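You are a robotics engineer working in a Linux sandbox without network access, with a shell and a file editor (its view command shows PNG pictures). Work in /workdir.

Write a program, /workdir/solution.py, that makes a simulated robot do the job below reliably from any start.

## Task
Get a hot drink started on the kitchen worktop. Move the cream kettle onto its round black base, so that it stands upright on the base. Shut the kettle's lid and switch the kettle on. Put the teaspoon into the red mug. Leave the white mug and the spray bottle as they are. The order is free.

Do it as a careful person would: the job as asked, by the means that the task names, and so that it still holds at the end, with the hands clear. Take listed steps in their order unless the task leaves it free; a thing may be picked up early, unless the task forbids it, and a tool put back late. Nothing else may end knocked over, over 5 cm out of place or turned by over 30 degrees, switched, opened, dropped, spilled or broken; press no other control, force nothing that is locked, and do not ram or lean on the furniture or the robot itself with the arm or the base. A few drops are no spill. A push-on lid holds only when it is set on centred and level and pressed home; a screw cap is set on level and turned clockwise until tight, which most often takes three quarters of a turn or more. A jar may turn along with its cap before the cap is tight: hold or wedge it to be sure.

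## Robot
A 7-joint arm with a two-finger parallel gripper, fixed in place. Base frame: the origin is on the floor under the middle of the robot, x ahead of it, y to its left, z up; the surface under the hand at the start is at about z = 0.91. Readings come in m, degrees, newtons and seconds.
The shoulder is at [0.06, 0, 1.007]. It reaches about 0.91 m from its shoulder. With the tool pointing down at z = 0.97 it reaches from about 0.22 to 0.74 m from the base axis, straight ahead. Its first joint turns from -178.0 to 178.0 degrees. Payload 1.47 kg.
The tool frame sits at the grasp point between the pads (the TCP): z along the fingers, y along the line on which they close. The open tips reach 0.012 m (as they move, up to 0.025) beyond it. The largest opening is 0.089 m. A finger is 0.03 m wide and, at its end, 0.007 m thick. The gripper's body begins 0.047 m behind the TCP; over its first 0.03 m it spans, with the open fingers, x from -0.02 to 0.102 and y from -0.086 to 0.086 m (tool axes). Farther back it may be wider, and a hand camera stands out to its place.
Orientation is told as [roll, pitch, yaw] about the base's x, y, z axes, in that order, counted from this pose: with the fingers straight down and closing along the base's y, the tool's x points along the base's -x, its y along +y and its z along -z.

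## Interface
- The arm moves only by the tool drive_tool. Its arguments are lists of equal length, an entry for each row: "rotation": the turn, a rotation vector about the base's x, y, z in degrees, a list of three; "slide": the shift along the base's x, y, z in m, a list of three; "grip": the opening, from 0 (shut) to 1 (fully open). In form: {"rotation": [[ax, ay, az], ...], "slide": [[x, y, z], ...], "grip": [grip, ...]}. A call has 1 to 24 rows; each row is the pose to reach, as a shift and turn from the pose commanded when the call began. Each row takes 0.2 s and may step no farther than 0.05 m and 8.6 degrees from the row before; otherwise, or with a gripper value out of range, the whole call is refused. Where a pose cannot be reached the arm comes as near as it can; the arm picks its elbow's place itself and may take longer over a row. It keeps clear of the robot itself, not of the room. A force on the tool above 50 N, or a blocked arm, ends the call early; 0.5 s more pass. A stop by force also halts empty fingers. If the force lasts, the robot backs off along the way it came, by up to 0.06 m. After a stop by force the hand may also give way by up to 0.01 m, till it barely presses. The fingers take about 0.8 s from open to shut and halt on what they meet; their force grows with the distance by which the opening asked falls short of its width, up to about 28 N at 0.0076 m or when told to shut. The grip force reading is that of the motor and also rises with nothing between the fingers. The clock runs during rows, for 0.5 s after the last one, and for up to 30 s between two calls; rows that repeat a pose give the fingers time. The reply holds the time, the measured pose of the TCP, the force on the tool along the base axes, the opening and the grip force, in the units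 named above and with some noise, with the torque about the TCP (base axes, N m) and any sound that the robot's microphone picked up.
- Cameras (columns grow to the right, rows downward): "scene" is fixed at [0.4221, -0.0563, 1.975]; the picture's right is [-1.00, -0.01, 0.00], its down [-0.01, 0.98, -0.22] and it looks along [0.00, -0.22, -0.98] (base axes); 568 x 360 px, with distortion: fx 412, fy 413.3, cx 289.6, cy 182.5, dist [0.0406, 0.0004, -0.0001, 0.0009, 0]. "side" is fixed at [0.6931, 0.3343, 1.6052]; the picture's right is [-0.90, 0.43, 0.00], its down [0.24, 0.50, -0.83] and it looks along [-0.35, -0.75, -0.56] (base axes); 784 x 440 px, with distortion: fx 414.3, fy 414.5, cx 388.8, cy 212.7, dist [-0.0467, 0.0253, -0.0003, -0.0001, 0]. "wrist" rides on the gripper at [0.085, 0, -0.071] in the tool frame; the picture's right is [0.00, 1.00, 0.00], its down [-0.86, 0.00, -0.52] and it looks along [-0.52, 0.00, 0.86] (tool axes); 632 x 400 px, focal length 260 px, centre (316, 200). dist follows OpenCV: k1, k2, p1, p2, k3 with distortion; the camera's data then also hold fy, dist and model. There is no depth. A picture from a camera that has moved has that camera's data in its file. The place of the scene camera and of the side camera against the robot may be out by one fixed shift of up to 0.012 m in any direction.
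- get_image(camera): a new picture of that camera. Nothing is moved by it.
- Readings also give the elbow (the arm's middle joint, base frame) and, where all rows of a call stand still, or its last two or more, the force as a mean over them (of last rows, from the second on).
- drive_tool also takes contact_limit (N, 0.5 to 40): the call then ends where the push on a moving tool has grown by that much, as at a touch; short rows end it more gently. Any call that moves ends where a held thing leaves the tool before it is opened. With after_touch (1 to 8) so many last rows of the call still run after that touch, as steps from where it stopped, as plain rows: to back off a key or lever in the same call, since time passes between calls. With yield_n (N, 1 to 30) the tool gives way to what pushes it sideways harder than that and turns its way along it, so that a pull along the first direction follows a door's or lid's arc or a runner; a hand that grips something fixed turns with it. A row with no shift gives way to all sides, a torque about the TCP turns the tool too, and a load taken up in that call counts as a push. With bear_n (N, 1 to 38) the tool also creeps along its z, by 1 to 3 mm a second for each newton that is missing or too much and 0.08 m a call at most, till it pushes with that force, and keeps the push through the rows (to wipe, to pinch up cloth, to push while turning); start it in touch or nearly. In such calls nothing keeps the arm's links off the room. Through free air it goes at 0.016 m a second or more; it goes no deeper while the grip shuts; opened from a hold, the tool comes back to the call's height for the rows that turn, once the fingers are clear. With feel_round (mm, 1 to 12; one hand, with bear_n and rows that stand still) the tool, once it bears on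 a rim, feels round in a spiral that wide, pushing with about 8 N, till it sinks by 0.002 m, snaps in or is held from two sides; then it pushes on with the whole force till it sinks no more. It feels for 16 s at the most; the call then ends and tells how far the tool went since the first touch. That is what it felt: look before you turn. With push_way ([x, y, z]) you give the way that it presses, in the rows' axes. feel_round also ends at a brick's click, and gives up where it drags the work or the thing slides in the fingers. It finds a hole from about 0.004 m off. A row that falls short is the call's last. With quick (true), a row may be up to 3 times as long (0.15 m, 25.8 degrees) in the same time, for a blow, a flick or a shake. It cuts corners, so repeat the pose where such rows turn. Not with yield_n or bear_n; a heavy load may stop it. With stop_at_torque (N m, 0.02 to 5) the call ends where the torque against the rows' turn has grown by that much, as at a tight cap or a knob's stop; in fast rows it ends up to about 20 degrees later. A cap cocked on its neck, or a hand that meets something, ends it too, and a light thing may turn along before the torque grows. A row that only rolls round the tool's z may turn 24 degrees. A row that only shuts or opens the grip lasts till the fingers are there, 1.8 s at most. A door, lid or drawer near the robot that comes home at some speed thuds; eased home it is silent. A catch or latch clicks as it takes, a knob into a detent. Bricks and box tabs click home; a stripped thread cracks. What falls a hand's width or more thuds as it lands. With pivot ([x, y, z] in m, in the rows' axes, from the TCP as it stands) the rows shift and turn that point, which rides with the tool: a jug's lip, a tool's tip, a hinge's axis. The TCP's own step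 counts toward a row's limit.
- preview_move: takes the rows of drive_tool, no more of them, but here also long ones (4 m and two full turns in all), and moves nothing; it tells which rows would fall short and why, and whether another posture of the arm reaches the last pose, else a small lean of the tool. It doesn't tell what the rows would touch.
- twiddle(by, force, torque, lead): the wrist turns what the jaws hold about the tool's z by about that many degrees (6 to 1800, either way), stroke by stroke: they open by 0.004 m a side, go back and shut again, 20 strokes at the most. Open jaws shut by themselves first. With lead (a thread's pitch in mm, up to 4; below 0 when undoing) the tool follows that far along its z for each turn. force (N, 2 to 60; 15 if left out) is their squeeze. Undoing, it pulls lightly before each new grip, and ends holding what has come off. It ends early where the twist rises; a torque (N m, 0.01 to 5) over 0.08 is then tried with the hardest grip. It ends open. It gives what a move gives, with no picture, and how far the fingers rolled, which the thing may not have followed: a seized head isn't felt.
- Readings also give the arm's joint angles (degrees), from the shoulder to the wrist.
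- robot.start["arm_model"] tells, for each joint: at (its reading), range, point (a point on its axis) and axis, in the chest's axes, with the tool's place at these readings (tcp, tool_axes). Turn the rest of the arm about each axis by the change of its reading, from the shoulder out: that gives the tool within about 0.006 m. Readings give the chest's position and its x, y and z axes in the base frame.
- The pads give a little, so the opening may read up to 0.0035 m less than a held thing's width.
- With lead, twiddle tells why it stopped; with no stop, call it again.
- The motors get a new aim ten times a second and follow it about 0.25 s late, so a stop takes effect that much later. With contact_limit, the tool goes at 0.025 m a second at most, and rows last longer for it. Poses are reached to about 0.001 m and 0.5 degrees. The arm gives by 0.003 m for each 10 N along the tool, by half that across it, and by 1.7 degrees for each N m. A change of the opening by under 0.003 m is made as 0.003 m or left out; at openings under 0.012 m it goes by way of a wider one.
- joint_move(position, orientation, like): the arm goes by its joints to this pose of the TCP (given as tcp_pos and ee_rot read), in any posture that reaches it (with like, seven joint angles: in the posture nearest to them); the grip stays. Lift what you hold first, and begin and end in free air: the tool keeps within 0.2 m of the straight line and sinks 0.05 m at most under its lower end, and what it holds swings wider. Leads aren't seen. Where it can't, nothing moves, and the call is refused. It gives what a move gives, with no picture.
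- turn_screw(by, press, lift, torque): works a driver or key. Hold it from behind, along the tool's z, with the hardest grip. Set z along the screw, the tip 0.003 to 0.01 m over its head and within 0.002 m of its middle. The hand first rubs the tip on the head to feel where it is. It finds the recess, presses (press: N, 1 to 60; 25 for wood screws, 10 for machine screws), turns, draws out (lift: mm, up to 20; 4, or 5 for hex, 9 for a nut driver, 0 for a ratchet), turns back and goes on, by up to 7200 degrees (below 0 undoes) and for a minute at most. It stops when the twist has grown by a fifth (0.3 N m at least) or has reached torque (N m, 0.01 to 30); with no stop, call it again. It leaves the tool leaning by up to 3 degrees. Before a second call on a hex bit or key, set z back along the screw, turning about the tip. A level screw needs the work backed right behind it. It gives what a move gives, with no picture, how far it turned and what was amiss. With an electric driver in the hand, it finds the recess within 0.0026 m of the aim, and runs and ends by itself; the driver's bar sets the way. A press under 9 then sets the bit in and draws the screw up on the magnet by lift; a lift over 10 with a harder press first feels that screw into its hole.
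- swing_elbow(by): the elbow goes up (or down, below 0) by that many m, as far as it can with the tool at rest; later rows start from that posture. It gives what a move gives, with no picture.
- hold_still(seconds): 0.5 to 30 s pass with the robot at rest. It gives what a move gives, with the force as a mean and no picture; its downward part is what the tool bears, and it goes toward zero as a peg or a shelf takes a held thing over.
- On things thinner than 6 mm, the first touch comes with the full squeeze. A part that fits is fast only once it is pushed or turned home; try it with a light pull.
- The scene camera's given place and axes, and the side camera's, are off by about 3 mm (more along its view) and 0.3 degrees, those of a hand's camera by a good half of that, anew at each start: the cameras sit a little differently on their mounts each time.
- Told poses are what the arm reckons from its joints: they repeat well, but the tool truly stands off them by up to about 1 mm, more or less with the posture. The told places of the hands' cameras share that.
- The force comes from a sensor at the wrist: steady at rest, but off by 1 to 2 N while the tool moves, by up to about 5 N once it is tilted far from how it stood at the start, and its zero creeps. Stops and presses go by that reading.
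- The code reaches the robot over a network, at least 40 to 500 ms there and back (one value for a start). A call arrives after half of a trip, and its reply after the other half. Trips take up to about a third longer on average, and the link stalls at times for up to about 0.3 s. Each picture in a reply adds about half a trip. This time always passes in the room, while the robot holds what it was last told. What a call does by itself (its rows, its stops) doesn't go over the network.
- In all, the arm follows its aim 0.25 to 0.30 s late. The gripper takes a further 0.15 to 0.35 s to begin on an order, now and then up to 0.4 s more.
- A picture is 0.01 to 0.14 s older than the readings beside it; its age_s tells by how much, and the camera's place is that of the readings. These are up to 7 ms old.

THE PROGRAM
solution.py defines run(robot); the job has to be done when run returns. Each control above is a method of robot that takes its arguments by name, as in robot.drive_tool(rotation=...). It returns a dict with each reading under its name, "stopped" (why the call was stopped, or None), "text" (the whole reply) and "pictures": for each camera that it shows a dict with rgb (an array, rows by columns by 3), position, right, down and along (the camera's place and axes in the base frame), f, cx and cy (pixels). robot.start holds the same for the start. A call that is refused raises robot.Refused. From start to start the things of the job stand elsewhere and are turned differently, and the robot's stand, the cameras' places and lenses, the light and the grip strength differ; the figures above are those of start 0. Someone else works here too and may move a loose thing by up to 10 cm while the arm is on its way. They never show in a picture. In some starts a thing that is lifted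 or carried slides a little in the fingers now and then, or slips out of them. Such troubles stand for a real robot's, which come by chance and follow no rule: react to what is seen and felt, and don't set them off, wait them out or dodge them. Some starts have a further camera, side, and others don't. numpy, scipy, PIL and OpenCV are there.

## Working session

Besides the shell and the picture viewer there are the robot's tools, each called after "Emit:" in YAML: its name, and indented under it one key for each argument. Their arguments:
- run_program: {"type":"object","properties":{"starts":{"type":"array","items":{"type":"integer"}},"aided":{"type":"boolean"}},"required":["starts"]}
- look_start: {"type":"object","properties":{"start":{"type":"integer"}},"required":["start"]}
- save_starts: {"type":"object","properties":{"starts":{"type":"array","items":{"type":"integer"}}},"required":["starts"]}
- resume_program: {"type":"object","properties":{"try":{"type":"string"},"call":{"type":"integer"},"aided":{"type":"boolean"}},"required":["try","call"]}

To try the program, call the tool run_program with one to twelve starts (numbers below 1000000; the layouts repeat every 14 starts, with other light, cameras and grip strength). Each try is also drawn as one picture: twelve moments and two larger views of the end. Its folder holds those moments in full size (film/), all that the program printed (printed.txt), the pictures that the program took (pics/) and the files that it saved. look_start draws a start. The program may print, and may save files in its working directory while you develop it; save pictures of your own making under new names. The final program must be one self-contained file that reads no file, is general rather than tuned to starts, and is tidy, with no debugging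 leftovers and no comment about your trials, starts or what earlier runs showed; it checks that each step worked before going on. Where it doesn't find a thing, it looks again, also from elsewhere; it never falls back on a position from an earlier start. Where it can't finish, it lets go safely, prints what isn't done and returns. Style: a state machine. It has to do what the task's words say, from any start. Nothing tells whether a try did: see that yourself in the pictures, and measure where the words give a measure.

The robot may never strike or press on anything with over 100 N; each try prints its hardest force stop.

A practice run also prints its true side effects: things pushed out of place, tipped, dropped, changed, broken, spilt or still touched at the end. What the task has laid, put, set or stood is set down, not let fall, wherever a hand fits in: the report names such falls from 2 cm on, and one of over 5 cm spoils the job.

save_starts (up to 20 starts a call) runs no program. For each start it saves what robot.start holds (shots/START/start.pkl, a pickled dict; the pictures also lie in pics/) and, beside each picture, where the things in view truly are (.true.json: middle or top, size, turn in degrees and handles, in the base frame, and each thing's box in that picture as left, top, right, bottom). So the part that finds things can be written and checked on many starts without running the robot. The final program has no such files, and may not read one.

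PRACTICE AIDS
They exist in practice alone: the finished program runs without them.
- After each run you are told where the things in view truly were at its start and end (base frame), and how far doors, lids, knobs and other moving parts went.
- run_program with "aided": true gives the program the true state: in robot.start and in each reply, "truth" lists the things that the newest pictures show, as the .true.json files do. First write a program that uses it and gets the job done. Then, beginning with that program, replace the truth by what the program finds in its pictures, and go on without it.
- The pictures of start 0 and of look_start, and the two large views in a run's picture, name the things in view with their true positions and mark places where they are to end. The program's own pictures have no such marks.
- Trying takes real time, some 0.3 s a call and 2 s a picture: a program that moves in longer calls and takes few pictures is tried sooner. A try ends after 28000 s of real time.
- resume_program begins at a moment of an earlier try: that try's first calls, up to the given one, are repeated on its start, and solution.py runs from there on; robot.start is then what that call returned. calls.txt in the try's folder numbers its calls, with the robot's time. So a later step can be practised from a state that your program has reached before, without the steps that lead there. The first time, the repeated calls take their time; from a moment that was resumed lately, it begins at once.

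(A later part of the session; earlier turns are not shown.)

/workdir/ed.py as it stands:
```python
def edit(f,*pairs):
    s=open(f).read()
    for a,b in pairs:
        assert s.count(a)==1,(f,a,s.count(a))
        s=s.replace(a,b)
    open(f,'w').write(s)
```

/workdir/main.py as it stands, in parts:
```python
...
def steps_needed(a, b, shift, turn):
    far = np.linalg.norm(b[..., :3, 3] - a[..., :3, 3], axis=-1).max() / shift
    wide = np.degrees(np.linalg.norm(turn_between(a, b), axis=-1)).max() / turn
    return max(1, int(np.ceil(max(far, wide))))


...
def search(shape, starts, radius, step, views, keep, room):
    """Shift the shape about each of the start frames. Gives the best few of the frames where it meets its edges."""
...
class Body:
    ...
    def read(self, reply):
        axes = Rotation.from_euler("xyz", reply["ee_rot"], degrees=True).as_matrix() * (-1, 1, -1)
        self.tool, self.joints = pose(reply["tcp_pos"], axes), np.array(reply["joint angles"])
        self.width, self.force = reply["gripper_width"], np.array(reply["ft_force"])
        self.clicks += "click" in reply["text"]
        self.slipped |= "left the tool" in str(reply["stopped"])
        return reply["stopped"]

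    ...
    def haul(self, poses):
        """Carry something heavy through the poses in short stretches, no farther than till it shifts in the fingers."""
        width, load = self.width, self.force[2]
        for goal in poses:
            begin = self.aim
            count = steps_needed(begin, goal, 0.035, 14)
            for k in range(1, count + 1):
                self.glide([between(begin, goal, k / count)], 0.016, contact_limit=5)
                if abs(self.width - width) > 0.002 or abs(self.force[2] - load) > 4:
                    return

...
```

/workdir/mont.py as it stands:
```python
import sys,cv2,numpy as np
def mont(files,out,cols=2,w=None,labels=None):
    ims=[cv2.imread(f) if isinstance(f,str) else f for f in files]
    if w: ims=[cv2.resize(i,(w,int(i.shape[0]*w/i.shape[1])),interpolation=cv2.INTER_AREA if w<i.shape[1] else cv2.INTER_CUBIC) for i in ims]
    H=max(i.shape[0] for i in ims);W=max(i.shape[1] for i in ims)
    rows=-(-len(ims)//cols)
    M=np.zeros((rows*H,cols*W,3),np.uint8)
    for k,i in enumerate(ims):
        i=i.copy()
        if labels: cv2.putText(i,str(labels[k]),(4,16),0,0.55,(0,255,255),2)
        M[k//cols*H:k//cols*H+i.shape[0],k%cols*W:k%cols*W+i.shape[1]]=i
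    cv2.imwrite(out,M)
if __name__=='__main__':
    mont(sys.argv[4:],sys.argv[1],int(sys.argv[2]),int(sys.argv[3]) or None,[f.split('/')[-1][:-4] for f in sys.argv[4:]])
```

```bash
cd /workdir && P=runs/040_start134/pics; ls $P | sed -n 60,80p; python3 mont.py v/a.png 3 620 $P/065_scene.png $P/066_wrist.png $P/067_side.png $P/077_scene.png $P/078_wrist.png $P/079_side.png $P/087_scene.png $P/088_wrist.png $P/089_side.png $(ls $P/*.png | sed -n 31,33p)
```

```text
089_side.png
102_scene.json
102_scene.png
103_wrist.json
103_wrist.png
104_side.json
104_side.png
107_scene.json
107_scene.png
108_wrist.json
108_wrist.png
109_side.json
109_side.png
114_scene.json
114_scene.png
115_wrist.json
115_wrist.png
116_side.json
116_side.png
130_scene.json
130_scene.png
```

View /workdir/v/a.png

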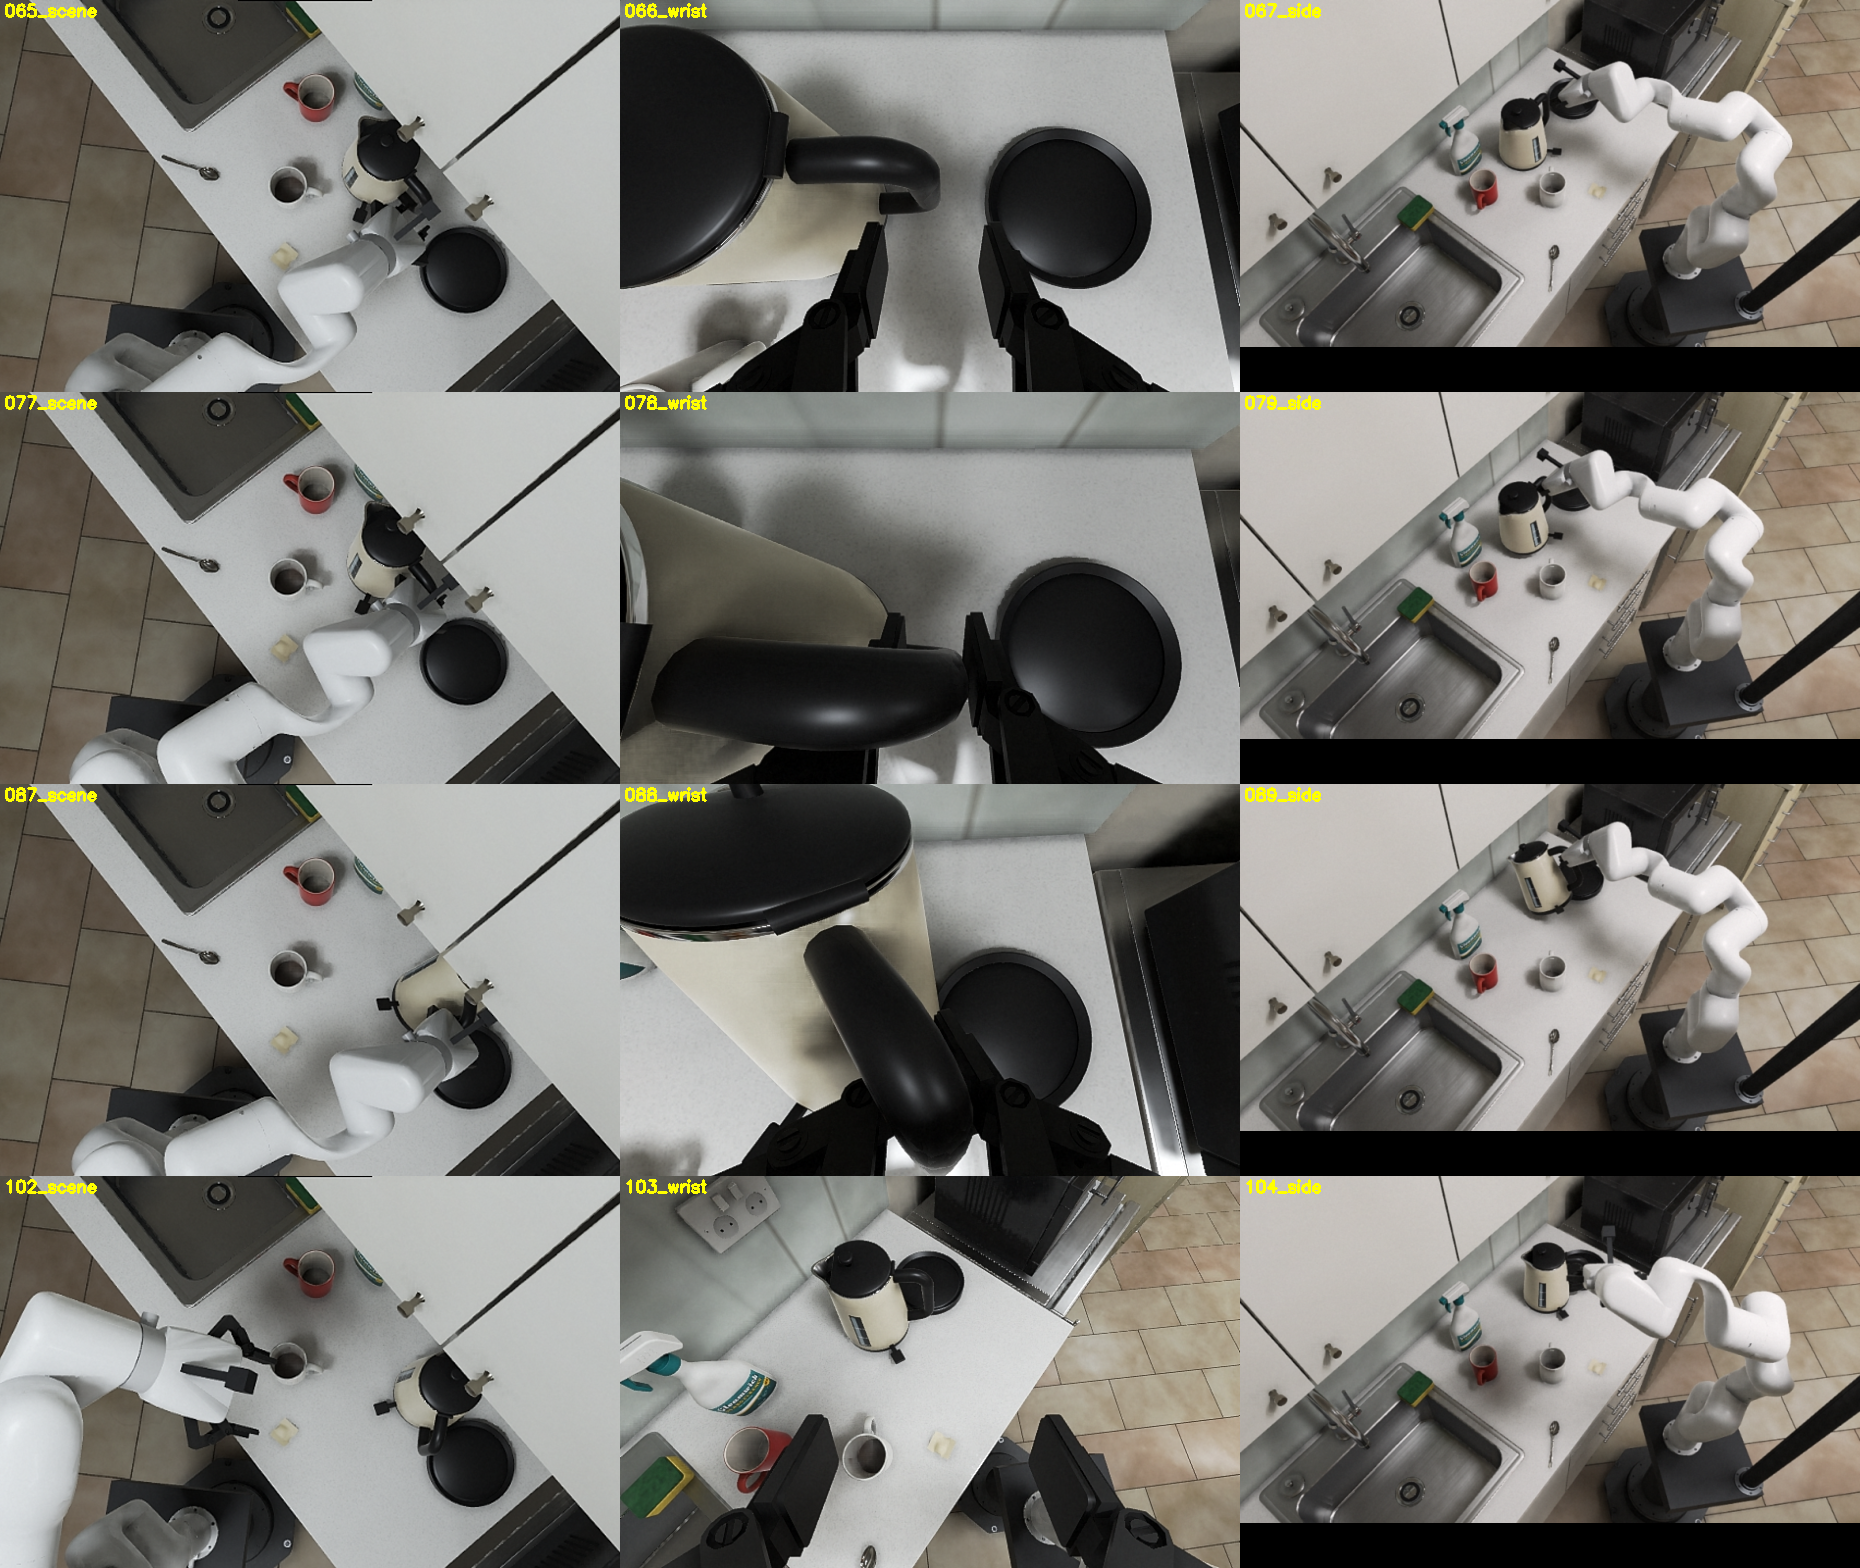

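```bash
cd /workdir && cat dev_run.py; cat build.sh; grep -n "LIFT\|BASE_FLOOR\|BASE_\w* *=" p*.py | head -30; sed -n '/^def kettle_picks/,/^def kettle_turns/p' p2_moves.py
```

```text
# dev wrapper: real Eyes, with logging against the truth (when aided)
import sys; sys.path.insert(0,'/workdir')
import numpy as np, pickle, main as M, devtruth
from main import *
def wrapped(robot,hide_side=None,patch=None,save=True,room=None):
    tap=devtruth.Tap(robot);aided='truth' in robot.start
    if hide_side is None: hide_side=int(robot.start['pictures']['scene']['rgb'].sum())%3>0
    if hide_side: tap.start=dict(robot.start);tap.start['pictures']={k:v for k,v in robot.start['pictures'].items() if k!='side'}
    room,b=devtruth.true_room(robot.start) if aided and robot.start['time_s']==0 else (room,None)
    job=Job(tap);e=job.eyes;got={};state=['']
    print('layout',b and b[1],'cams',len(e.tints))
    def gi(camera):
        o=devtruth.Tap.__getattr__(tap,'get_image')(camera=camera);got[camera]=o;return o
    tap.get_image=gi
    def mprint(*a):
        tap.log('#%d'%tap.n,*a)
        if a[0].startswith(' ') or a[0].startswith('not'): print('#%d'%tap.n,state[0]+':',*a)
        else: state[0]=a[0]
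    M.print=mprint
    stock=e.take_stock
    def take_stock(held=None):
        stock(held);T=[]
        for o in got.values(): T+=[t for t in o.get('truth',[]) if t not in T]
        k=e.kitchen;R=room if room is not None else k.room;D=devtruth.decode(T,R,k.places);s=''
        for n in THINGS:
            if n not in k.places: s+=' %s:--'%n[:2];continue
            c='' if n in e.confirmed else '~'
            if n not in D: s+=' %s:?%s'%(n[:2],c);continue
            E=np.linalg.inv(D[n])@k.places[n];s+=' %s:%.0f/%s%s'%(n[:2],np.linalg.norm(E[:2,3])*1000,'' if n=='base' else '%.0f'%yaw_of(E),c)
        tap.log('   LOOK%02d'%devtruth.count[0],s,'lid%+d'%(k.lid-D.get('lid',k.lid)),'room %.0f'%(1000*apart(R,k.room)))
        if save: devtruth.dump(state[0],{c:o['pictures'][c] for c,o in got.items()},job.body,T,dict(held=held,room=R,belief=(dict(e.belief.frames),e.belief.doubt),lid=k.lid,tints=e.tints,start={k:v for k,v in robot.start.items() if k!='pictures'}))
    e.take_stock=take_stock
    if patch: patch(job,tap)
    job.run()
    k=job.kitchen
    print('end t%.0f calls %d troubles %d'%(tap.last['time_s'],tap.n,job.troubles),'seat %.1f'%(1000*apart(k.places['kettle'],k.places['base'])) if {'kettle','base'}<=set(k.places) else '')

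class Shim:
    def __init__(s,r,start): s.r,s.start,s.Refused=r,start,r.Refused
    def __getattr__(s,n): return getattr(s.r,n)
def resumed(robot,run,n,setup):
    """setup(job,T) -> first state"""
    import vlib
    old,d,T=vlib.restore(run,n)
    start=dict(robot.start);start['pictures']=d['pictures'];start.setdefault('arm_model',d['extra']['start']['arm_model'])
    def patch(job,tap):
        e=job.eyes;e.belief=old.eyes.belief
        for c in e.tints: e.tints[c]+=old.eyes.tints[c]
        job.kitchen.lid=old.kitchen.lid;e.publish();job.lid_latched=job.kitchen.lid==LID_SHUT
        first=setup(job,T);job.find_room=first
    wrapped(Shim(robot,start),hide_side=False,patch=patch,room=d['extra']['room'])
def holding_kettle(job,T):
    b=job.body;b.opening=0;k=job.kitchen.places['kettle'];k=standing(*at(k,.07*Z)[:2],yaw_of(k),TOP+LIFT)
    job.grip=job.hang=np.linalg.inv(k)@b.tool;job.held='kettle'
    job.taken=Taking(Plan([b.tool]*4+[shifted(b.tool,-LIFT*Z),b.tool],b.joints,b.joints,0,job.grip),b.width,1.5,0);return job.carry_kettle
cd /workdir; cat p1_core.py p2_moves.py $(ls p3?_*.py) p4_job.py > main.py
p1_core.py:150:BASE_RADIUS, BASE_RIM, BASE_FLOOR = 0.0895, 0.023, 0.017
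p2_moves.py:28:            return shifted(level, np.interp(off, (0.015, 0.03), (BASE_FLOOR, BASE_RIM - 0.002)) * Z)
p2_moves.py:86:BAR_OPENING, BAR_NARROW, BAR_WIDTH, LIFT = 0.045, 0.034, 0.027, 0.038
p2_moves.py:96:    lifted = standing(*kettle[:2, 3], yaw_of(kettle), kettle[2, 3] + LIFT)
p4_job.py:288:        options, legs = kettle_carries(kitchen, tool, grip, shifted(kitchen.place("base"), BASE_FLOOR * Z))
p4_job.py:396:            if foot < TOP + LIFT - 0.003:
p4_job.py:397:                body.glide([shifted(body.aim, (TOP + LIFT - foot) * Z)], 0.008)
p4_job.py:407:        seat = standing(*kitchen.place("base")[:2, 3], yaw_of(kettle), TOP + BASE_FLOOR)
p4_job.py:558:            body.glide([shifted(body.aim, max(0.0, TOP + LIFT - kettle[2, 3]) * Z)], 0.008)
def kettle_picks(kitchen):
    """Take the handle's bar from the side, with one finger through the loop, and lift.

    The weight is borne best where the bar crosses the pads steeply and the top of the handle lies on that finger.
    """
    kettle, options = kitchen.place("kettle"), []
    lifted = standing(*kettle[:2, 3], yaw_of(kettle), kettle[2, 3] + LIFT)
    for side, pitch, roll in itertools.product((-90, 90), (48, 42, 35, 25), (0, 180)):
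        _, axes = next(leaning([90 - pitch], [side], [roll]))
        grip = pose((BAR_X, 0, ARM_Z - 0.0278 / cosd(pitch)), axes)
        hold = kettle @ grip
        below = kettle @ shifted(grip, (0.004, 0, -0.008))
        options.append(Option([backed(below, 0.085), backed(below, 0.055), below, hold, lifted @ grip],
                              (48 - pitch) / 10 + roll / 360, balls_at(np.linalg.inv(grip), KETTLE_BALLS), grip))
    things, laden = kitchen.obstacles(), carrying_kettle(kitchen)
    in_loop = Leg(laden.obstacles, BAR_OPENING)
    return options, [Leg(things, BAR_OPENING), Leg(things, BAR_OPENING, near=KETTLE_PARTS), in_loop, in_loop, laden]


def carrying_kettle(kitchen):
    return Leg(kitchen.obstacles(["kettle"]), BAR_WIDTH, laden=True, rests=("top", "base", "tea bag"))


def out_of_loop(tool):
    below = shifted(tool, -0.006 * Z)
    return [below, backed(below, 0.075)]


def kettle_carries(kitchen, tool, grip, goal):
    """Carry the lifted kettle over the goal, turning it on the way, set it down and draw back."""
    kettle, options = tool @ np.linalg.inv(grip), []
    way = goal[:3, 3] - kettle[:3, 3]
    for turn, (bow, early) in itertools.product(range(-165, 166, 15), ((0, 1 / 3), (0.07, 1 / 3), (0.07, 0.05))):
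        poses = [tool]
        for part, turned_part in ((1 / 3, early), (2 / 3, 1 / 3 + early), (1, 1)):
            place = kettle[:3, 3] + way * part - (part < 1) * bow * kitchen.room[:3, 0]
            poses.append(standing(*place[:2], yaw_of(kettle) + turn * turned_part, kettle[2, 3]) @ grip)
        end = standing(*goal[:2, 3], yaw_of(kettle) + turn, goal[2, 3])
        poses += [end @ grip, out_of_loop(end @ grip)[1]]
        options.append(Option(poses, abs(turn) / 120 + 4 * abs(bow) + abs(early - 1 / 3),
                              balls_at(np.linalg.inv(grip), KETTLE_BALLS), end))
    laden = carrying_kettle(kitchen)
    return options, [laden] * 5 + [Leg(laden.obstacles, BAR_OPENING)]


def kettle_turns(kitchen, turn):
```

```bash
cd /workdir && cp main.py main_run040.py && cat dev_solution.py && cp dev_solution.py solution.py && sed -n '/class Tap/,/^def /p' devtruth.py
```

```text
import sys; sys.path.insert(0,'/workdir')
import dev_run
def run(robot): dev_run.wrapped(robot)
class Tap:
    """wraps the robot: logs calls"""
    def __init__(s,r,verbose=True): s.f=open("log.txt","w",1);s.r=r;s.start=r.start;s.Refused=r.Refused;s.n=0;s.last=r.start;s.truth=r.start.get('truth');s.v=verbose
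    def log(s,*a): print(*a,file=s.f)
    def __getattr__(s,name):
        f=getattr(s.r,name)
        def call(**k):
            s.n+=1
            try: o=f(**k)
            except s.r.Refused as e: print('   #%d %s REFUSED %s'%(s.n,name,e),k.get('like'),s.last['joint angles']);raise
            if 'truth' in o: s.truth=o['truth']
            if name!='get_image':
                if name=='joint_move': print(s.n,*np.round(s.last['joint angles'],1),*np.round(k['like'],1),*o['joint angles'],file=open('jm.txt','a'))
                s.last=o
                if s.v and not (name=='joint_move' and not o['stopped'] and np.abs(np.subtract(o['joint angles'],k['like'])).max()<8):
                    ex=''
                    if s.truth:
                        for t in s.truth:
                            if t['name']=='kettle': ex+=' K%s/%s/%s'%(np.round(np.array(t['centre'])[:2]-0.0316*heading(t['yaw'])[:2],3).tolist(),t['foot_top_z'][0],t['tilt'])
                            if t['name'] in('kettle lid','kettle switch'): ex+=' %s%.0f'%(t['name'][7],t['now'])
                            if t['name']=='teaspoon' and t['tilt']: ex+=' S%s/%s'%(t['foot_top_z'],t['tilt'])
                    s.log('   #%d %s%s t%.0f p%s F%s w%.4f %s %s%s'%(s.n,name[:5],len(k.get('grip',[])) or '',o['time_s'],np.round(o['tcp_pos'],3).tolist(),np.round(o['ft_force']).astype(int).tolist(),o['gripper_width'],o['stopped'] or '',' '.join(l for l in o['text'].split('\n') if 'heard' in l),ex if name=='drive_tool' else (' dq%.1f'%np.abs(np.subtract(o['joint angles'],k['like'])).max() if 'like' in k else '')))
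            return o
        return call
count=[0]
def dump(label,pics,body,truth,extra=None):
```

Emit:
run_program:
  starts: [134]
  aided: true

```text
start 134: the program ran to its end; ended at 243 s after 134 calls; force stops 0; side effects: none; picture: runs/041_start134/film.png
truly, at the start (base frame, m): kettle middle [0.508, -0.411, 1.008], turned -135.0 degrees; kettle base top [0.332, -0.59, 0.927], turned 42.0 degrees; kettle lid middle [0.493, -0.427, 1.166], turned to 81.9 degrees (shut 0.0, open 82.0); kettle switch middle [0.423, -0.36, 0.932], turned to -0.0 degrees (shut 0.0, open 14.0); teaspoon middle [0.494, 0.026, 0.917], turned -105.0 degrees; mug middle [0.669, -0.221, 0.957], turned 75.0 degrees; mug middle [0.46, -0.219, 0.957], turned -95.0 degrees; tea bag middle [0.319, -0.205, 0.915]
truly, at the end (base frame, m): kettle middle [0.306, -0.608, 1.024], turned -145.0 degrees; kettle base top [0.332, -0.59, 0.927], turned 42.0 degrees; kettle lid middle [0.329, -0.592, 1.125], turned to -0.0 degrees (shut 0.0, open 82.0); kettle switch middle [0.232, -0.542, 0.939], turned to 14.0 degrees (shut 0.0, open 14.0); teaspoon middle [0.687, -0.239, 0.981], turned -179.0 degrees; mug middle [0.669, -0.221, 0.957], turned 75.0 degrees; kettle base middle [0.332, -0.59, 0.921], turned 42.0 degrees; tea bag middle [0.319, -0.205, 0.915]; top drawer middle [0.352, -0.392, 0.787], slid to 0.0 (shut 0.0, open 0.475); mug middle [0.46, -0.219, 0.957], turned -95.0 degrees; microwave door middle [-0.117, -0.765, 0.993], turned to 0.0 degrees (shut 0.0, open 100.0)
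truly, parts that move: kettle lid turns from 0 (shut) to 82 (open) degrees: 81.9 at the start, -0 to 81.9 on the way, -0 at the end; kettle switch turns from 0 (shut) to 14 (open) degrees: -0 at the start, -0 to 14 on the way, 14 at the end; spray bottle trigger turns from 0 (shut) to 20 (open) degrees: -0 at the start, -0 to -0 on the way, -0 at the end; socket switch turns from -7 (shut) to 7 (open) degrees: -7 at the start, -7 to -7 on the way, -7 at the end; second socket switch turns from -7 (shut) to 7 (open) degrees: 7 at the start, 7 to 7 on the way, 7 at the end; top drawer slides from 0 (shut) to 475 (open) mm: 0 at the start, 0 to 0 on the way, 0 at the end; second drawer slides from 0 (shut) to 475 (open) mm: 0 at the start, 0 to 0 on the way, 0 at the end; microwave door turns from 0 (shut) to 100 (open) degrees: 0 at the start, 0 to 0 on the way, 0 at the end
layout 8 cams 2
end t242 calls 134 troubles 0 seat 1.7
```

```bash
cd /workdir && cp main.py solution.py && sed -n '/lift kettle/,/inspect kettle/p' runs/041_start134/log.txt | cut -c1-170; echo; sed -n '/lift kettle/,/inspect kettle/p' runs/027_start26/log.txt | cut -c1-170 | head -50; grep -l "slid\|hang free" runs/*/printed.txt
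```

```text
#37 lift kettle
   #38 drive3 t70 p[0.512, -0.354, 1.212] F[-1, 0, 0] w0.0456   K[0.53, -0.389]/0.91/0 l-0 s0
   LOOK06  ba:2/ re:0/-0 ke:1/0 bo:4/-12~ wh:2/-0 te:? sp:2/0 lid+1 room 4
   #48 drive7 t89 p[0.436, -0.478, 1.046] F[-1, 0, 0] w0.0456   K[0.53, -0.389]/0.91/0 l-0 s0
   #49 drive1 t90 p[0.439, -0.481, 1.042] F[-1, 1, 1] w0.0456   K[0.53, -0.39]/0.91/0 l-0 s0
   #50 hold_ t91 p[0.439, -0.481, 1.042] F[0, 0, 1] w0.0456  
   #51 drive3 t93 p[0.44, -0.48, 1.041] F[0, 2, 1] w0.0348   K[0.53, -0.389]/0.91/0 l-0 s0
   #52 drive2 t94 p[0.442, -0.479, 1.048] F[0, 0, -2] w0.0343   K[0.529, -0.389]/0.91/0 l-0 s0
   #53 drive3 t97 p[0.443, -0.479, 1.048] F[-2, -2, -2] w0.0247   K[0.527, -0.391]/0.909/1 l-0 s0
   #54 drive8 t101 p[0.442, -0.478, 1.088] F[-1, -1, -14] w0.0252   K[0.532, -0.394]/0.947/2 l-0 s0
#54 carry kettle
   LOOK07  ba:3/ re:0/-0 ke:4/-1~ bo:4/-12~ wh:2/-0 te:? sp:2/0 lid+1 room 3
   #57 hold_ t104 p[0.442, -0.478, 1.088] F[-1, 0, -14] w0.0252  
   #58 drive4 t107 p[0.417, -0.498, 1.087] F[-1, 0, -14] w0.0252   K[0.508, -0.416]/0.946/3 l-0 s0
   #59 drive4 t109 p[0.393, -0.517, 1.087] F[-1, 0, -14] w0.0252   K[0.487, -0.438]/0.947/2 l-0 s0
   #60 drive4 t111 p[0.369, -0.536, 1.088] F[-1, 0, -14] w0.0252   K[0.465, -0.46]/0.947/3 l-0 s0
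   #61 drive3 t114 p[0.344, -0.556, 1.088] F[-1, 0, -14] w0.0252   K[0.443, -0.483]/0.947/2 l-0 s0
   #62 drive3 t116 p[0.319, -0.574, 1.088] F[-1, 0, -14] w0.0252   K[0.42, -0.505]/0.947/2 l-0 s0
   #63 drive3 t118 p[0.295, -0.593, 1.088] F[-1, 0, -14] w0.0252   K[0.398, -0.527]/0.947/2 l-0 s0
   LOOK08  ba:3/ re:0/-0 ke:4/-0~ bo:?~ wh:2/-0 te:? sp:2/0 lid+1 room 3
   #66 hold_ t121 p[0.295, -0.593, 1.088] F[-1, 0, -14] w0.0252  
   #67 drive4 t124 p[0.274, -0.615, 1.088] F[-1, 0, -14] w0.0252   K[0.377, -0.549]/0.947/2 l-0 s0
   #68 drive4 t126 p[0.251, -0.637, 1.088] F[-1, 0, -14] w0.0252   K[0.354, -0.571]/0.947/2 l-0 s0
   #69 drive4 t129 p[0.229, -0.659, 1.089] F[-1, 0, -14] w0.0252   K[0.333, -0.593]/0.948/2 l-0 s0
   LOOK09  ba:3/ re:1/-0 ke:5/-0~ bo:?~ wh:? te:? sp:2/0 lid+1 room 3
   #72 hold_ t132 p[0.228, -0.659, 1.088] F[-1, 0, -14] w0.0252  
#72 set kettle down
   #73 drive2 t133 p[0.229, -0.657, 1.08] F[-1, 0, -14] w0.0252   K[0.333, -0.591]/0.94/2 l-0 s0
   #74 drive24 t137 p[0.229, -0.658, 1.062] F[-1, -1, -10] w0.0245 stopped in row 15: the force on the tool changed by as much as was asked; the commanded pose now lies o
   LOOK10  ba:3/ re:1/-0 ke:4/-0~ bo:?~ wh:? te:? sp:2/0 lid+1 room 2
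   #77 drive3 t142 p[0.23, -0.657, 1.059] F[-1, 0, 0] w0.0449   K[0.332, -0.59]/0.926/0 l-0 s0
   #78 drive7 t144 p[0.2, -0.617, 1.109] F[-1, 0, 0] w0.0449   K[0.332, -0.59]/0.926/0 l-0 s0
#78 inspect kettle

#41 lift kettle
   #42 drive3 t99 p[0.645, -0.423, 1.2] F[2, 0, -2] w0.0448   K[0.686, -0.456]/0.91/0 l-0 s0
   LOOK06  ba:2/ re:2/1 ke:2/0 bo:2/-4 wh:3/-2 sp:2/0 lid+1 room 7
   #51 drive7 t116 p[0.623, -0.571, 1.042] F[2, 0, -1] w0.0448   K[0.686, -0.457]/0.91/0 l-0 s0
   #52 hold_ t118 p[0.623, -0.572, 1.042] F[1, 0, -2] w0.0448  
   #53 drive3 t120 p[0.625, -0.57, 1.042] F[2, 2, -1] w0.0339   K[0.686, -0.458]/0.91/0 l-0 s0
   #54 drive2 t121 p[0.626, -0.568, 1.048] F[2, 1, -5] w0.0339   K[0.685, -0.458]/0.91/0 l-0 s0
   #55 drive3 t123 p[0.625, -0.569, 1.048] F[0, -1, -2] w0.0253   K[0.683, -0.462]/0.909/1 l-0 s0
   #56 drive8 t127 p[0.625, -0.568, 1.088] F[1, 0, -15] w0.0253   K[0.682, -0.459]/0.947/3 l-0 s0
#56 carry kettle
   #57 hold_ t128 p[0.625, -0.568, 1.088] F[1, 0, -15] w0.0253  
   LOOK07  ba:2/ re:2/1 ke:2/-3~ bo:2/-4 wh:? sp:2/0 lid+1 room 7
   #61 drive22 t138 p[0.419, -0.653, 1.09] F[2, 1, -12] w0.0232   K[0.525, -0.622]/0.917/12 l-0 s-0
   #62 hold_ t139 p[0.42, -0.653, 1.09] F[2, 1, -12] w0.0232  
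   LOOK08  ba:3/ re:2/1 ke:51/32~ bo:? wh:? sp:2/0 lid+1 room 7
   #66 drive12 t147 p[0.301, -0.689, 1.092] F[2, 3, -9] w0.0232   K[0.414, -0.677]/0.926/12 l-0 s-0
   #67 hold_ t148 p[0.301, -0.689, 1.092] F[0, 3, -8] w0.0232  
   LOOK09  ba:3/ re:2/1 ke:40/28~ bo:? wh:? sp:2/0 lid+1 room 7
#70   trouble: no way to carry the kettle to its base
#70 recover
#70 carry kettle
   #71 hold_ t153 p[0.301, -0.689, 1.092] F[0, 3, -7] w0.0232  
#71   the kettle does not hang in the hand
#71 let go
   #72 drive24 t157 p[0.3, -0.689, 1.068] F[0, 1, -6] w0.0224 stopped in row 17: the force on the tool changed by as much as was asked; the commanded pose now lies on the
   #73 drive3 t160 p[0.303, -0.69, 1.064] F[1, 1, -1] w0.0451   K[0.415, -0.673]/0.921/3 l-0 s0
   #74 drive7 t162 p[0.28, -0.645, 1.115] F[2, 1, -1] w0.0451   K[0.415, -0.673]/0.921/3 l-0 s0
#74 recover
#74 survey
   #75 drive3 t165 p[0.281, -0.645, 1.115] F[1, 1, -1] w0.0888   K[0.415, -0.673]/0.921/3 l-0 s0
   LOOK10  ba:-- re:2/1 ke:-- bo:? wh:? sp:2/0 lid+1 room 7
   LOOK11  ba:-- re:2/1 ke:-- bo:? wh:2/-2 sp:2/0 lid+1 room 7
   #92 joint t200 p[0.444, -0.125, 1.337] F[0, 3, 0] w0.0888   dq10.9
   LOOK12  ba:-- re:2/1 ke:-- bo:? wh:2/-2 sp:2/0 lid+1 room 7
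   LOOK13  ba:-- re:1/1 ke:-- bo:? wh:2/-1 sp:2/0 lid+1 room 7
   LOOK14  ba:-- re:1/1 ke:-- bo:? wh:? sp:2/0 lid+1 room 7
   LOOK15  ba:-- re:1/0 ke:-- bo:? wh:? sp:2/0 lid+1 room 6
#112 decide
#112 take spoon
   #113 drive3 t244 p[0.43, -0.064, 1.414] F[1, 0, -1] w0.0296   K[0.415, -0.673]/0.921/3 l-0 s0
   LOOK16  ba:-- re:1/0 ke:-- bo:2/-3 wh:2/-1 sp:1/0 lid+1 room 7
   #120 drive5 t261 p[0.576, 0.057, 0.957] F[0, 0, 0] w0.0296   K[0.415, -0.673]/0.921/3 l-0 s0
   #121 drive5 t263 p[0.576, 0.057, 0.943] F[0, 0, 1] w0.0296   K[0.415, -0.673]/0.921/3 l-0 s0
   #122 drive15 t266 p[0.576, 0.057, 0.938] F[0, 0, 1] w0.0296 stopped in row 12: the force on the tool changed by as much as was asked; the commanded pose now lies on th
   #123 drive3 t268 p[0.576, 0.057, 0.938] F[0, 0, 2] w0.0157   K[0.415, -0.673]/0.921/3 l-0 s0
   #124 drive3 t270 p[0.576, 0.057, 0.938] F[0, 1, 0] w0.0080   K[0.415, -0.673]/0.921/3 l-0 s0
   #125 drive8 t273 p[0.576, 0.057, 0.988] F[0, 0, 0] w0.0080   K[0.415, -0.673]/0.921/3 l-0 s0
#125 put spoon
   LOOK17  ba:-- re:1/1 ke:-- bo:2/-3 wh:2/-1 sp:-- lid+1 room 6
   #134 drive18 t295 p[0.691, -0.106, 1.016] F[2, 0, -2] w0.0080   K[0.415, -0.673]/0.921/3 l-0 s0 S[0.918, 1.053]/68
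runs/030_start26/printed.txt
runs/035_start124/printed.txt
runs/037_start112/printed.txt
runs/037_start114/printed.txt
runs/037_start116/printed.txt
runs/040_start134/printed.txt
```

```bash
cd /workdir && cat > s50.py <<'E'
import glob,re
for f in sorted(glob.glob('runs/0[234]*/log.txt')):
    if int(f[5:8])<28: continue
    on=False;out=[]
    for l in open(f):
        if l.startswith('#'):
            if 'carry kettle' in l: on=True;out.append('|')
            elif re.match(r'#\d+ [a-z]',l): on=False
        m=re.match(r'\s+#\d+ (drive\d+|hold_) t\d+ p\[.*?\] F\[(.*?)\] w([\d.]+) (.*)',l)
        if on and m:
            k=re.search(r'K\[.*?\]/([\d.]+)/(\d+)',m[4])
            out.append('%s%.1f/%s%s'%('H' if m[1]=='hold_' else '',float(m[3])*1000,m[2].split(', ')[2][1:],'/t'+k[2] if k and int(k[2])>3 else ''))
    print(f[5:-8],' '.join(out))
E
python3 s50.py | cut -c1-330
```

```text
028_start26 
029_start23 | H26.4/14 26.4/14 26.4/14 26.4/14 26.4/14 26.4/14 26.4/14 H26.4/14 26.4/14 26.4/14 26.4/14 H26.4/14
029_start26 | H25.3/15 25.3/15 25.3/15 25.3/16 25.6/15 25.6/15 25.6/15 25.6/15 25.6/15 H25.6/15 25.6/15 25.6/15 25.6/15 25.6/15 25.6/15 25.6/15 H25.6/15
030_start26 | H25.3/15 25.3/15 40.3/11/t13 | H31.2/16 | H24.0/15 24.0/15 24.0/15 24.0/15 24.0/15 24.0/15 24.0/15 H24.0/15 24.0/15 24.0/15 24.0/15 24.0/15 24.0/15 H24.0/15
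031_start28 | H27.2/14 27.7/13 27.7/13 28.0/13 28.0/13 28.0/13 28.0/14 H28.0/13 28.3/14 28.3/13 28.3/14 H28.3/14
031_start29 | H26.4/14 26.4/14 26.4/14 26.4/14 26.8/14 26.8/14 26.8/14 26.8/14 26.8/13 H26.8/13 26.8/14 26.8/14 26.8/14 26.8/14 26.8/14 26.8/14 H26.8/14
031_start30 | H26.7/15 27.2/14 27.2/15 27.2/16 27.2/15 27.2/15 27.2/15 H27.2/15 26.7/16 26.7/15 26.7/15 H26.7/15
031_start31 | H25.2/14 25.2/14 25.2/14 25.2/14 25.2/14 25.2/14 25.2/14 25.2/14 25.2/14 H25.2/14 25.2/14 25.2/14 25.2/13 25.2/14 25.2/14 25.2/14 H25.2/14
031_start32 | H26.9/14 27.3/15 27.3/14 27.3/14 27.3/14 27.3/14 H27.3/14 27.3/14 27.3/14 27.3/14 27.3/14 H27.3/14
031_start33 | H26.0/14 26.0/14 26.0/14 26.0/14 26.0/14 26.0/14 26.0/14 H26.0/14 26.5/14 26.5/14 26.5/14 H26.5/14
031_start34 | H24.4/14 24.8/13 24.8/13 24.8/13 24.8/14 24.8/14 24.8/13 24.8/14 24.8/13 H24.8/13 24.8/13 24.8/13 24.8/13 24.8/13 24.8/14 24.8/14 H24.8/13
031_start39 | H28.1/14 28.1/14 28.1/14 28.1/14 26.0/15 H26.4/14 25.6/14/t5 25.6/14/t5 25.6/14/t5 25.6/14/t4 25.6/15/t4 25.6/14/t4 25.6/14/t4 25.6/14/t4 H25.6/14 25.6/14/t5 25.6/14/t5 25.6/14/t5 H25.6/14
031_start41 | H26.5/14 26.5/14 26.5/14 26.5/14 26.5/14 26.5/14 26.5/14 26.5/14 26.5/14 H26.5/14 26.5/14 26.5/14 26.5/14 26.5/14 26.5/14 26.5/14 H26.5/14
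031_start53 | H28.5/14 28.5/14 28.5/14 28.5/14 28.5/14 28.5/14 28.9/14 28.9/15 28.9/14 H28.9/14 28.9/14 28.9/14 28.9/14 28.9/14 28.9/14 28.9/14 H28.9/14
033_start44 | H25.2/14 25.2/14 25.2/14 25.2/14 25.2/14 H25.2/14 25.2/14 25.2/14 25.2/14 H25.2/14
033_start47 | H27.0/14 27.0/14/t4 27.0/14/t4 27.0/14/t4 27.0/14/t5 27.0/14/t4 27.0/14/t4 27.4/15/t4 27.4/14/t4 H27.4/14 27.4/14/t5 27.4/14/t4 27.4/14/t4 27.4/14/t4 H27.4/14
033_start49 | H26.3/14 26.3/14 26.3/15 26.3/14 26.3/14 26.3/14 26.3/14 26.3/14 26.3/14 26.3/14 26.3/14 H26.3/14 26.3/14 26.3/15 26.3/14 26.3/15 26.3/14 26.3/14 H26.3/14
036_start112 | H25.0/14 25.0/14 25.0/14 25.0/14 25.0/13 25.0/14 50.9//t17 0.0//t11 0.0//t11 H0.0/ | H26.2/14 26.2/15/t4 26.2/14 26.2/14 26.2/14 26.2/14 26.2/14 H26.2/14
036_start113 | H25.6/14 25.6/13 25.6/13 25.6/13 25.6/14 25.6/13 25.6/13 25.6/14 25.6/14 H25.6/14 25.6/13 25.6/13 25.6/13 49.7/ 25.6/ 24.5/2 24.5/1 24.1/2 H24.1/1 | H24.5/13 24.5/13/t4 24.5/13/t4 24.5/13/t4 H24.5/13
036_start115 | H23.2/12 23.2/10/t17 23.2/8/t17 22.8/9/t17 22.8/9/t17 22.8/8/t17 22.8/9/t17 23.2/10/t17 23.6/8/t17 50.2//t10 22.8/2/t13 22.8//t14 H22.8/ | H25.1/8 24.7/7/t19 | H24.7/6 | H24.7/14 24.7/14/t4 24.7/14/t4 24.7/14/t4 24.7/14/t4 24.7/14/t4 24.7/14/t4 H24.7/14
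036_start116 | H25.6/15 25.6/15 25.6/15 26.0/14 26.0/14 26.0/14 26.0/14 H25.6/14 49.6/1/t13 0.0//t16 0.0//t16
037_start112 | H25.0/14 25.0/14 25.0/14 25.0/14 25.0/13 49.9//t11 0.0//t11 0.0//t11 H0.0/ | H24.3/14 24.3/14 24.3/14 24.3/14 24.3/14 24.3/14 24.3/14 H24.3/14
037_start114 | H26.8/14 27.2/14 27.2/14 27.2/14 27.2/14 H27.2/14 49.1/3/t5 25.2/5/t5 24.1//t7 H24.1/ | H24.8/14 24.8/14 25.2/14 25.2/14 H25.2/14
037_start115 | H24.7/14 24.7/14 24.7/14 24.7/14 24.7/14 24.7/14 24.7/14 24.7/14 24.7/14 H24.7/14 25.1/14 24.7/14 24.7/14 24.7/14 24.7/14 24.7/14 H24.7/14
037_start116 | H25.2/15 25.2/15 25.2/14 25.2/14 25.2/14 25.2/14 H25.2/14 49.6//t16 0.0//t16 0.0//t15 H0.0/ | H23.6/15 23.6/14 23.6/14 24.0/14 H24.0/14
037_start124 | H25.6/14 25.6/14 25.6/14 25.6/13 25.3/14 25.3/14 25.6/13 25.3/13 25.3/14 H25.3/14 25.6/13 25.6/14 25.3/14 25.3/14 25.3/14 25.3/14/t4 H25.3/14
038_start112 | H24.3/14 24.3/14 24.3/14 24.3/14 24.3/14 24.3/14 24.3/14 H24.3/14 24.3/13 24.3/14 24.3/14 H24.3/14
038_start115 | H23.9/14 23.9/13 23.9/14 23.9/14 23.9/14 24.3/14 24.3/14 24.3/14 24.3/14 24.3/14 24.3/14 H24.3/14 24.3/14 24.3/14 24.3/14 24.3/14 24.3/14 24.3/14 H24.3/14
038_start116 | H25.6/15 25.6/15 25.6/15 25.6/15 25.6/15 25.6/14 25.6/14 25.6/15 25.6/14 25.6/14 25.6/14 H25.6/14 25.6/14 25.6/14 25.6/14 25.6/14 25.6/14 25.6/14 H25.6/14 | H23.6/10 23.6/14 23.6/14 23.6/14 23.6/14 H23.6/14
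041_start134 | H25.2/14 25.2/14 25.2/14 25.2/14 25.2/14 25.2/14 25.2/14 H25.2/14 25.2/14 25.2/14 25.2/14 H25.2/14
```

```bash
cd /workdir && python3 - <<'E'
from ed import edit
edit('p4_job.py',
('''        self.width, self.force = reply["gripper_width"], np.array(reply["ft_force"])
''','''        self.width, self.force = reply["gripper_width"], np.array(reply["ft_force"])
        self.twist = axes.T @ reply["ft_torque"]
'''),
('''        width, load = self.width, self.force[2]
''','''        width, twist = self.width, self.twist
'''),
('steps_needed(begin, goal, 0.035, 14)','steps_needed(begin, goal, 0.025, 12)'),
('if abs(self.width - width) > 0.002 or abs(self.force[2] - load) > 4:','if abs(self.width - width) > 0.0012 or np.linalg.norm(self.twist - twist) > 0.2:'))
edit('devtruth.py',
("                    ex=''\n","                    from scipy.spatial.transform import Rotation as R_\n                    ex=' T%s'%np.round((R_.from_euler('xyz',o['ee_rot'],degrees=True).as_matrix()*(-1,1,-1)).T@o['ft_torque'],2).tolist()\n"))
E
sh build.sh && cp dev_solution.py solution.py
```

```text
(no output)
```

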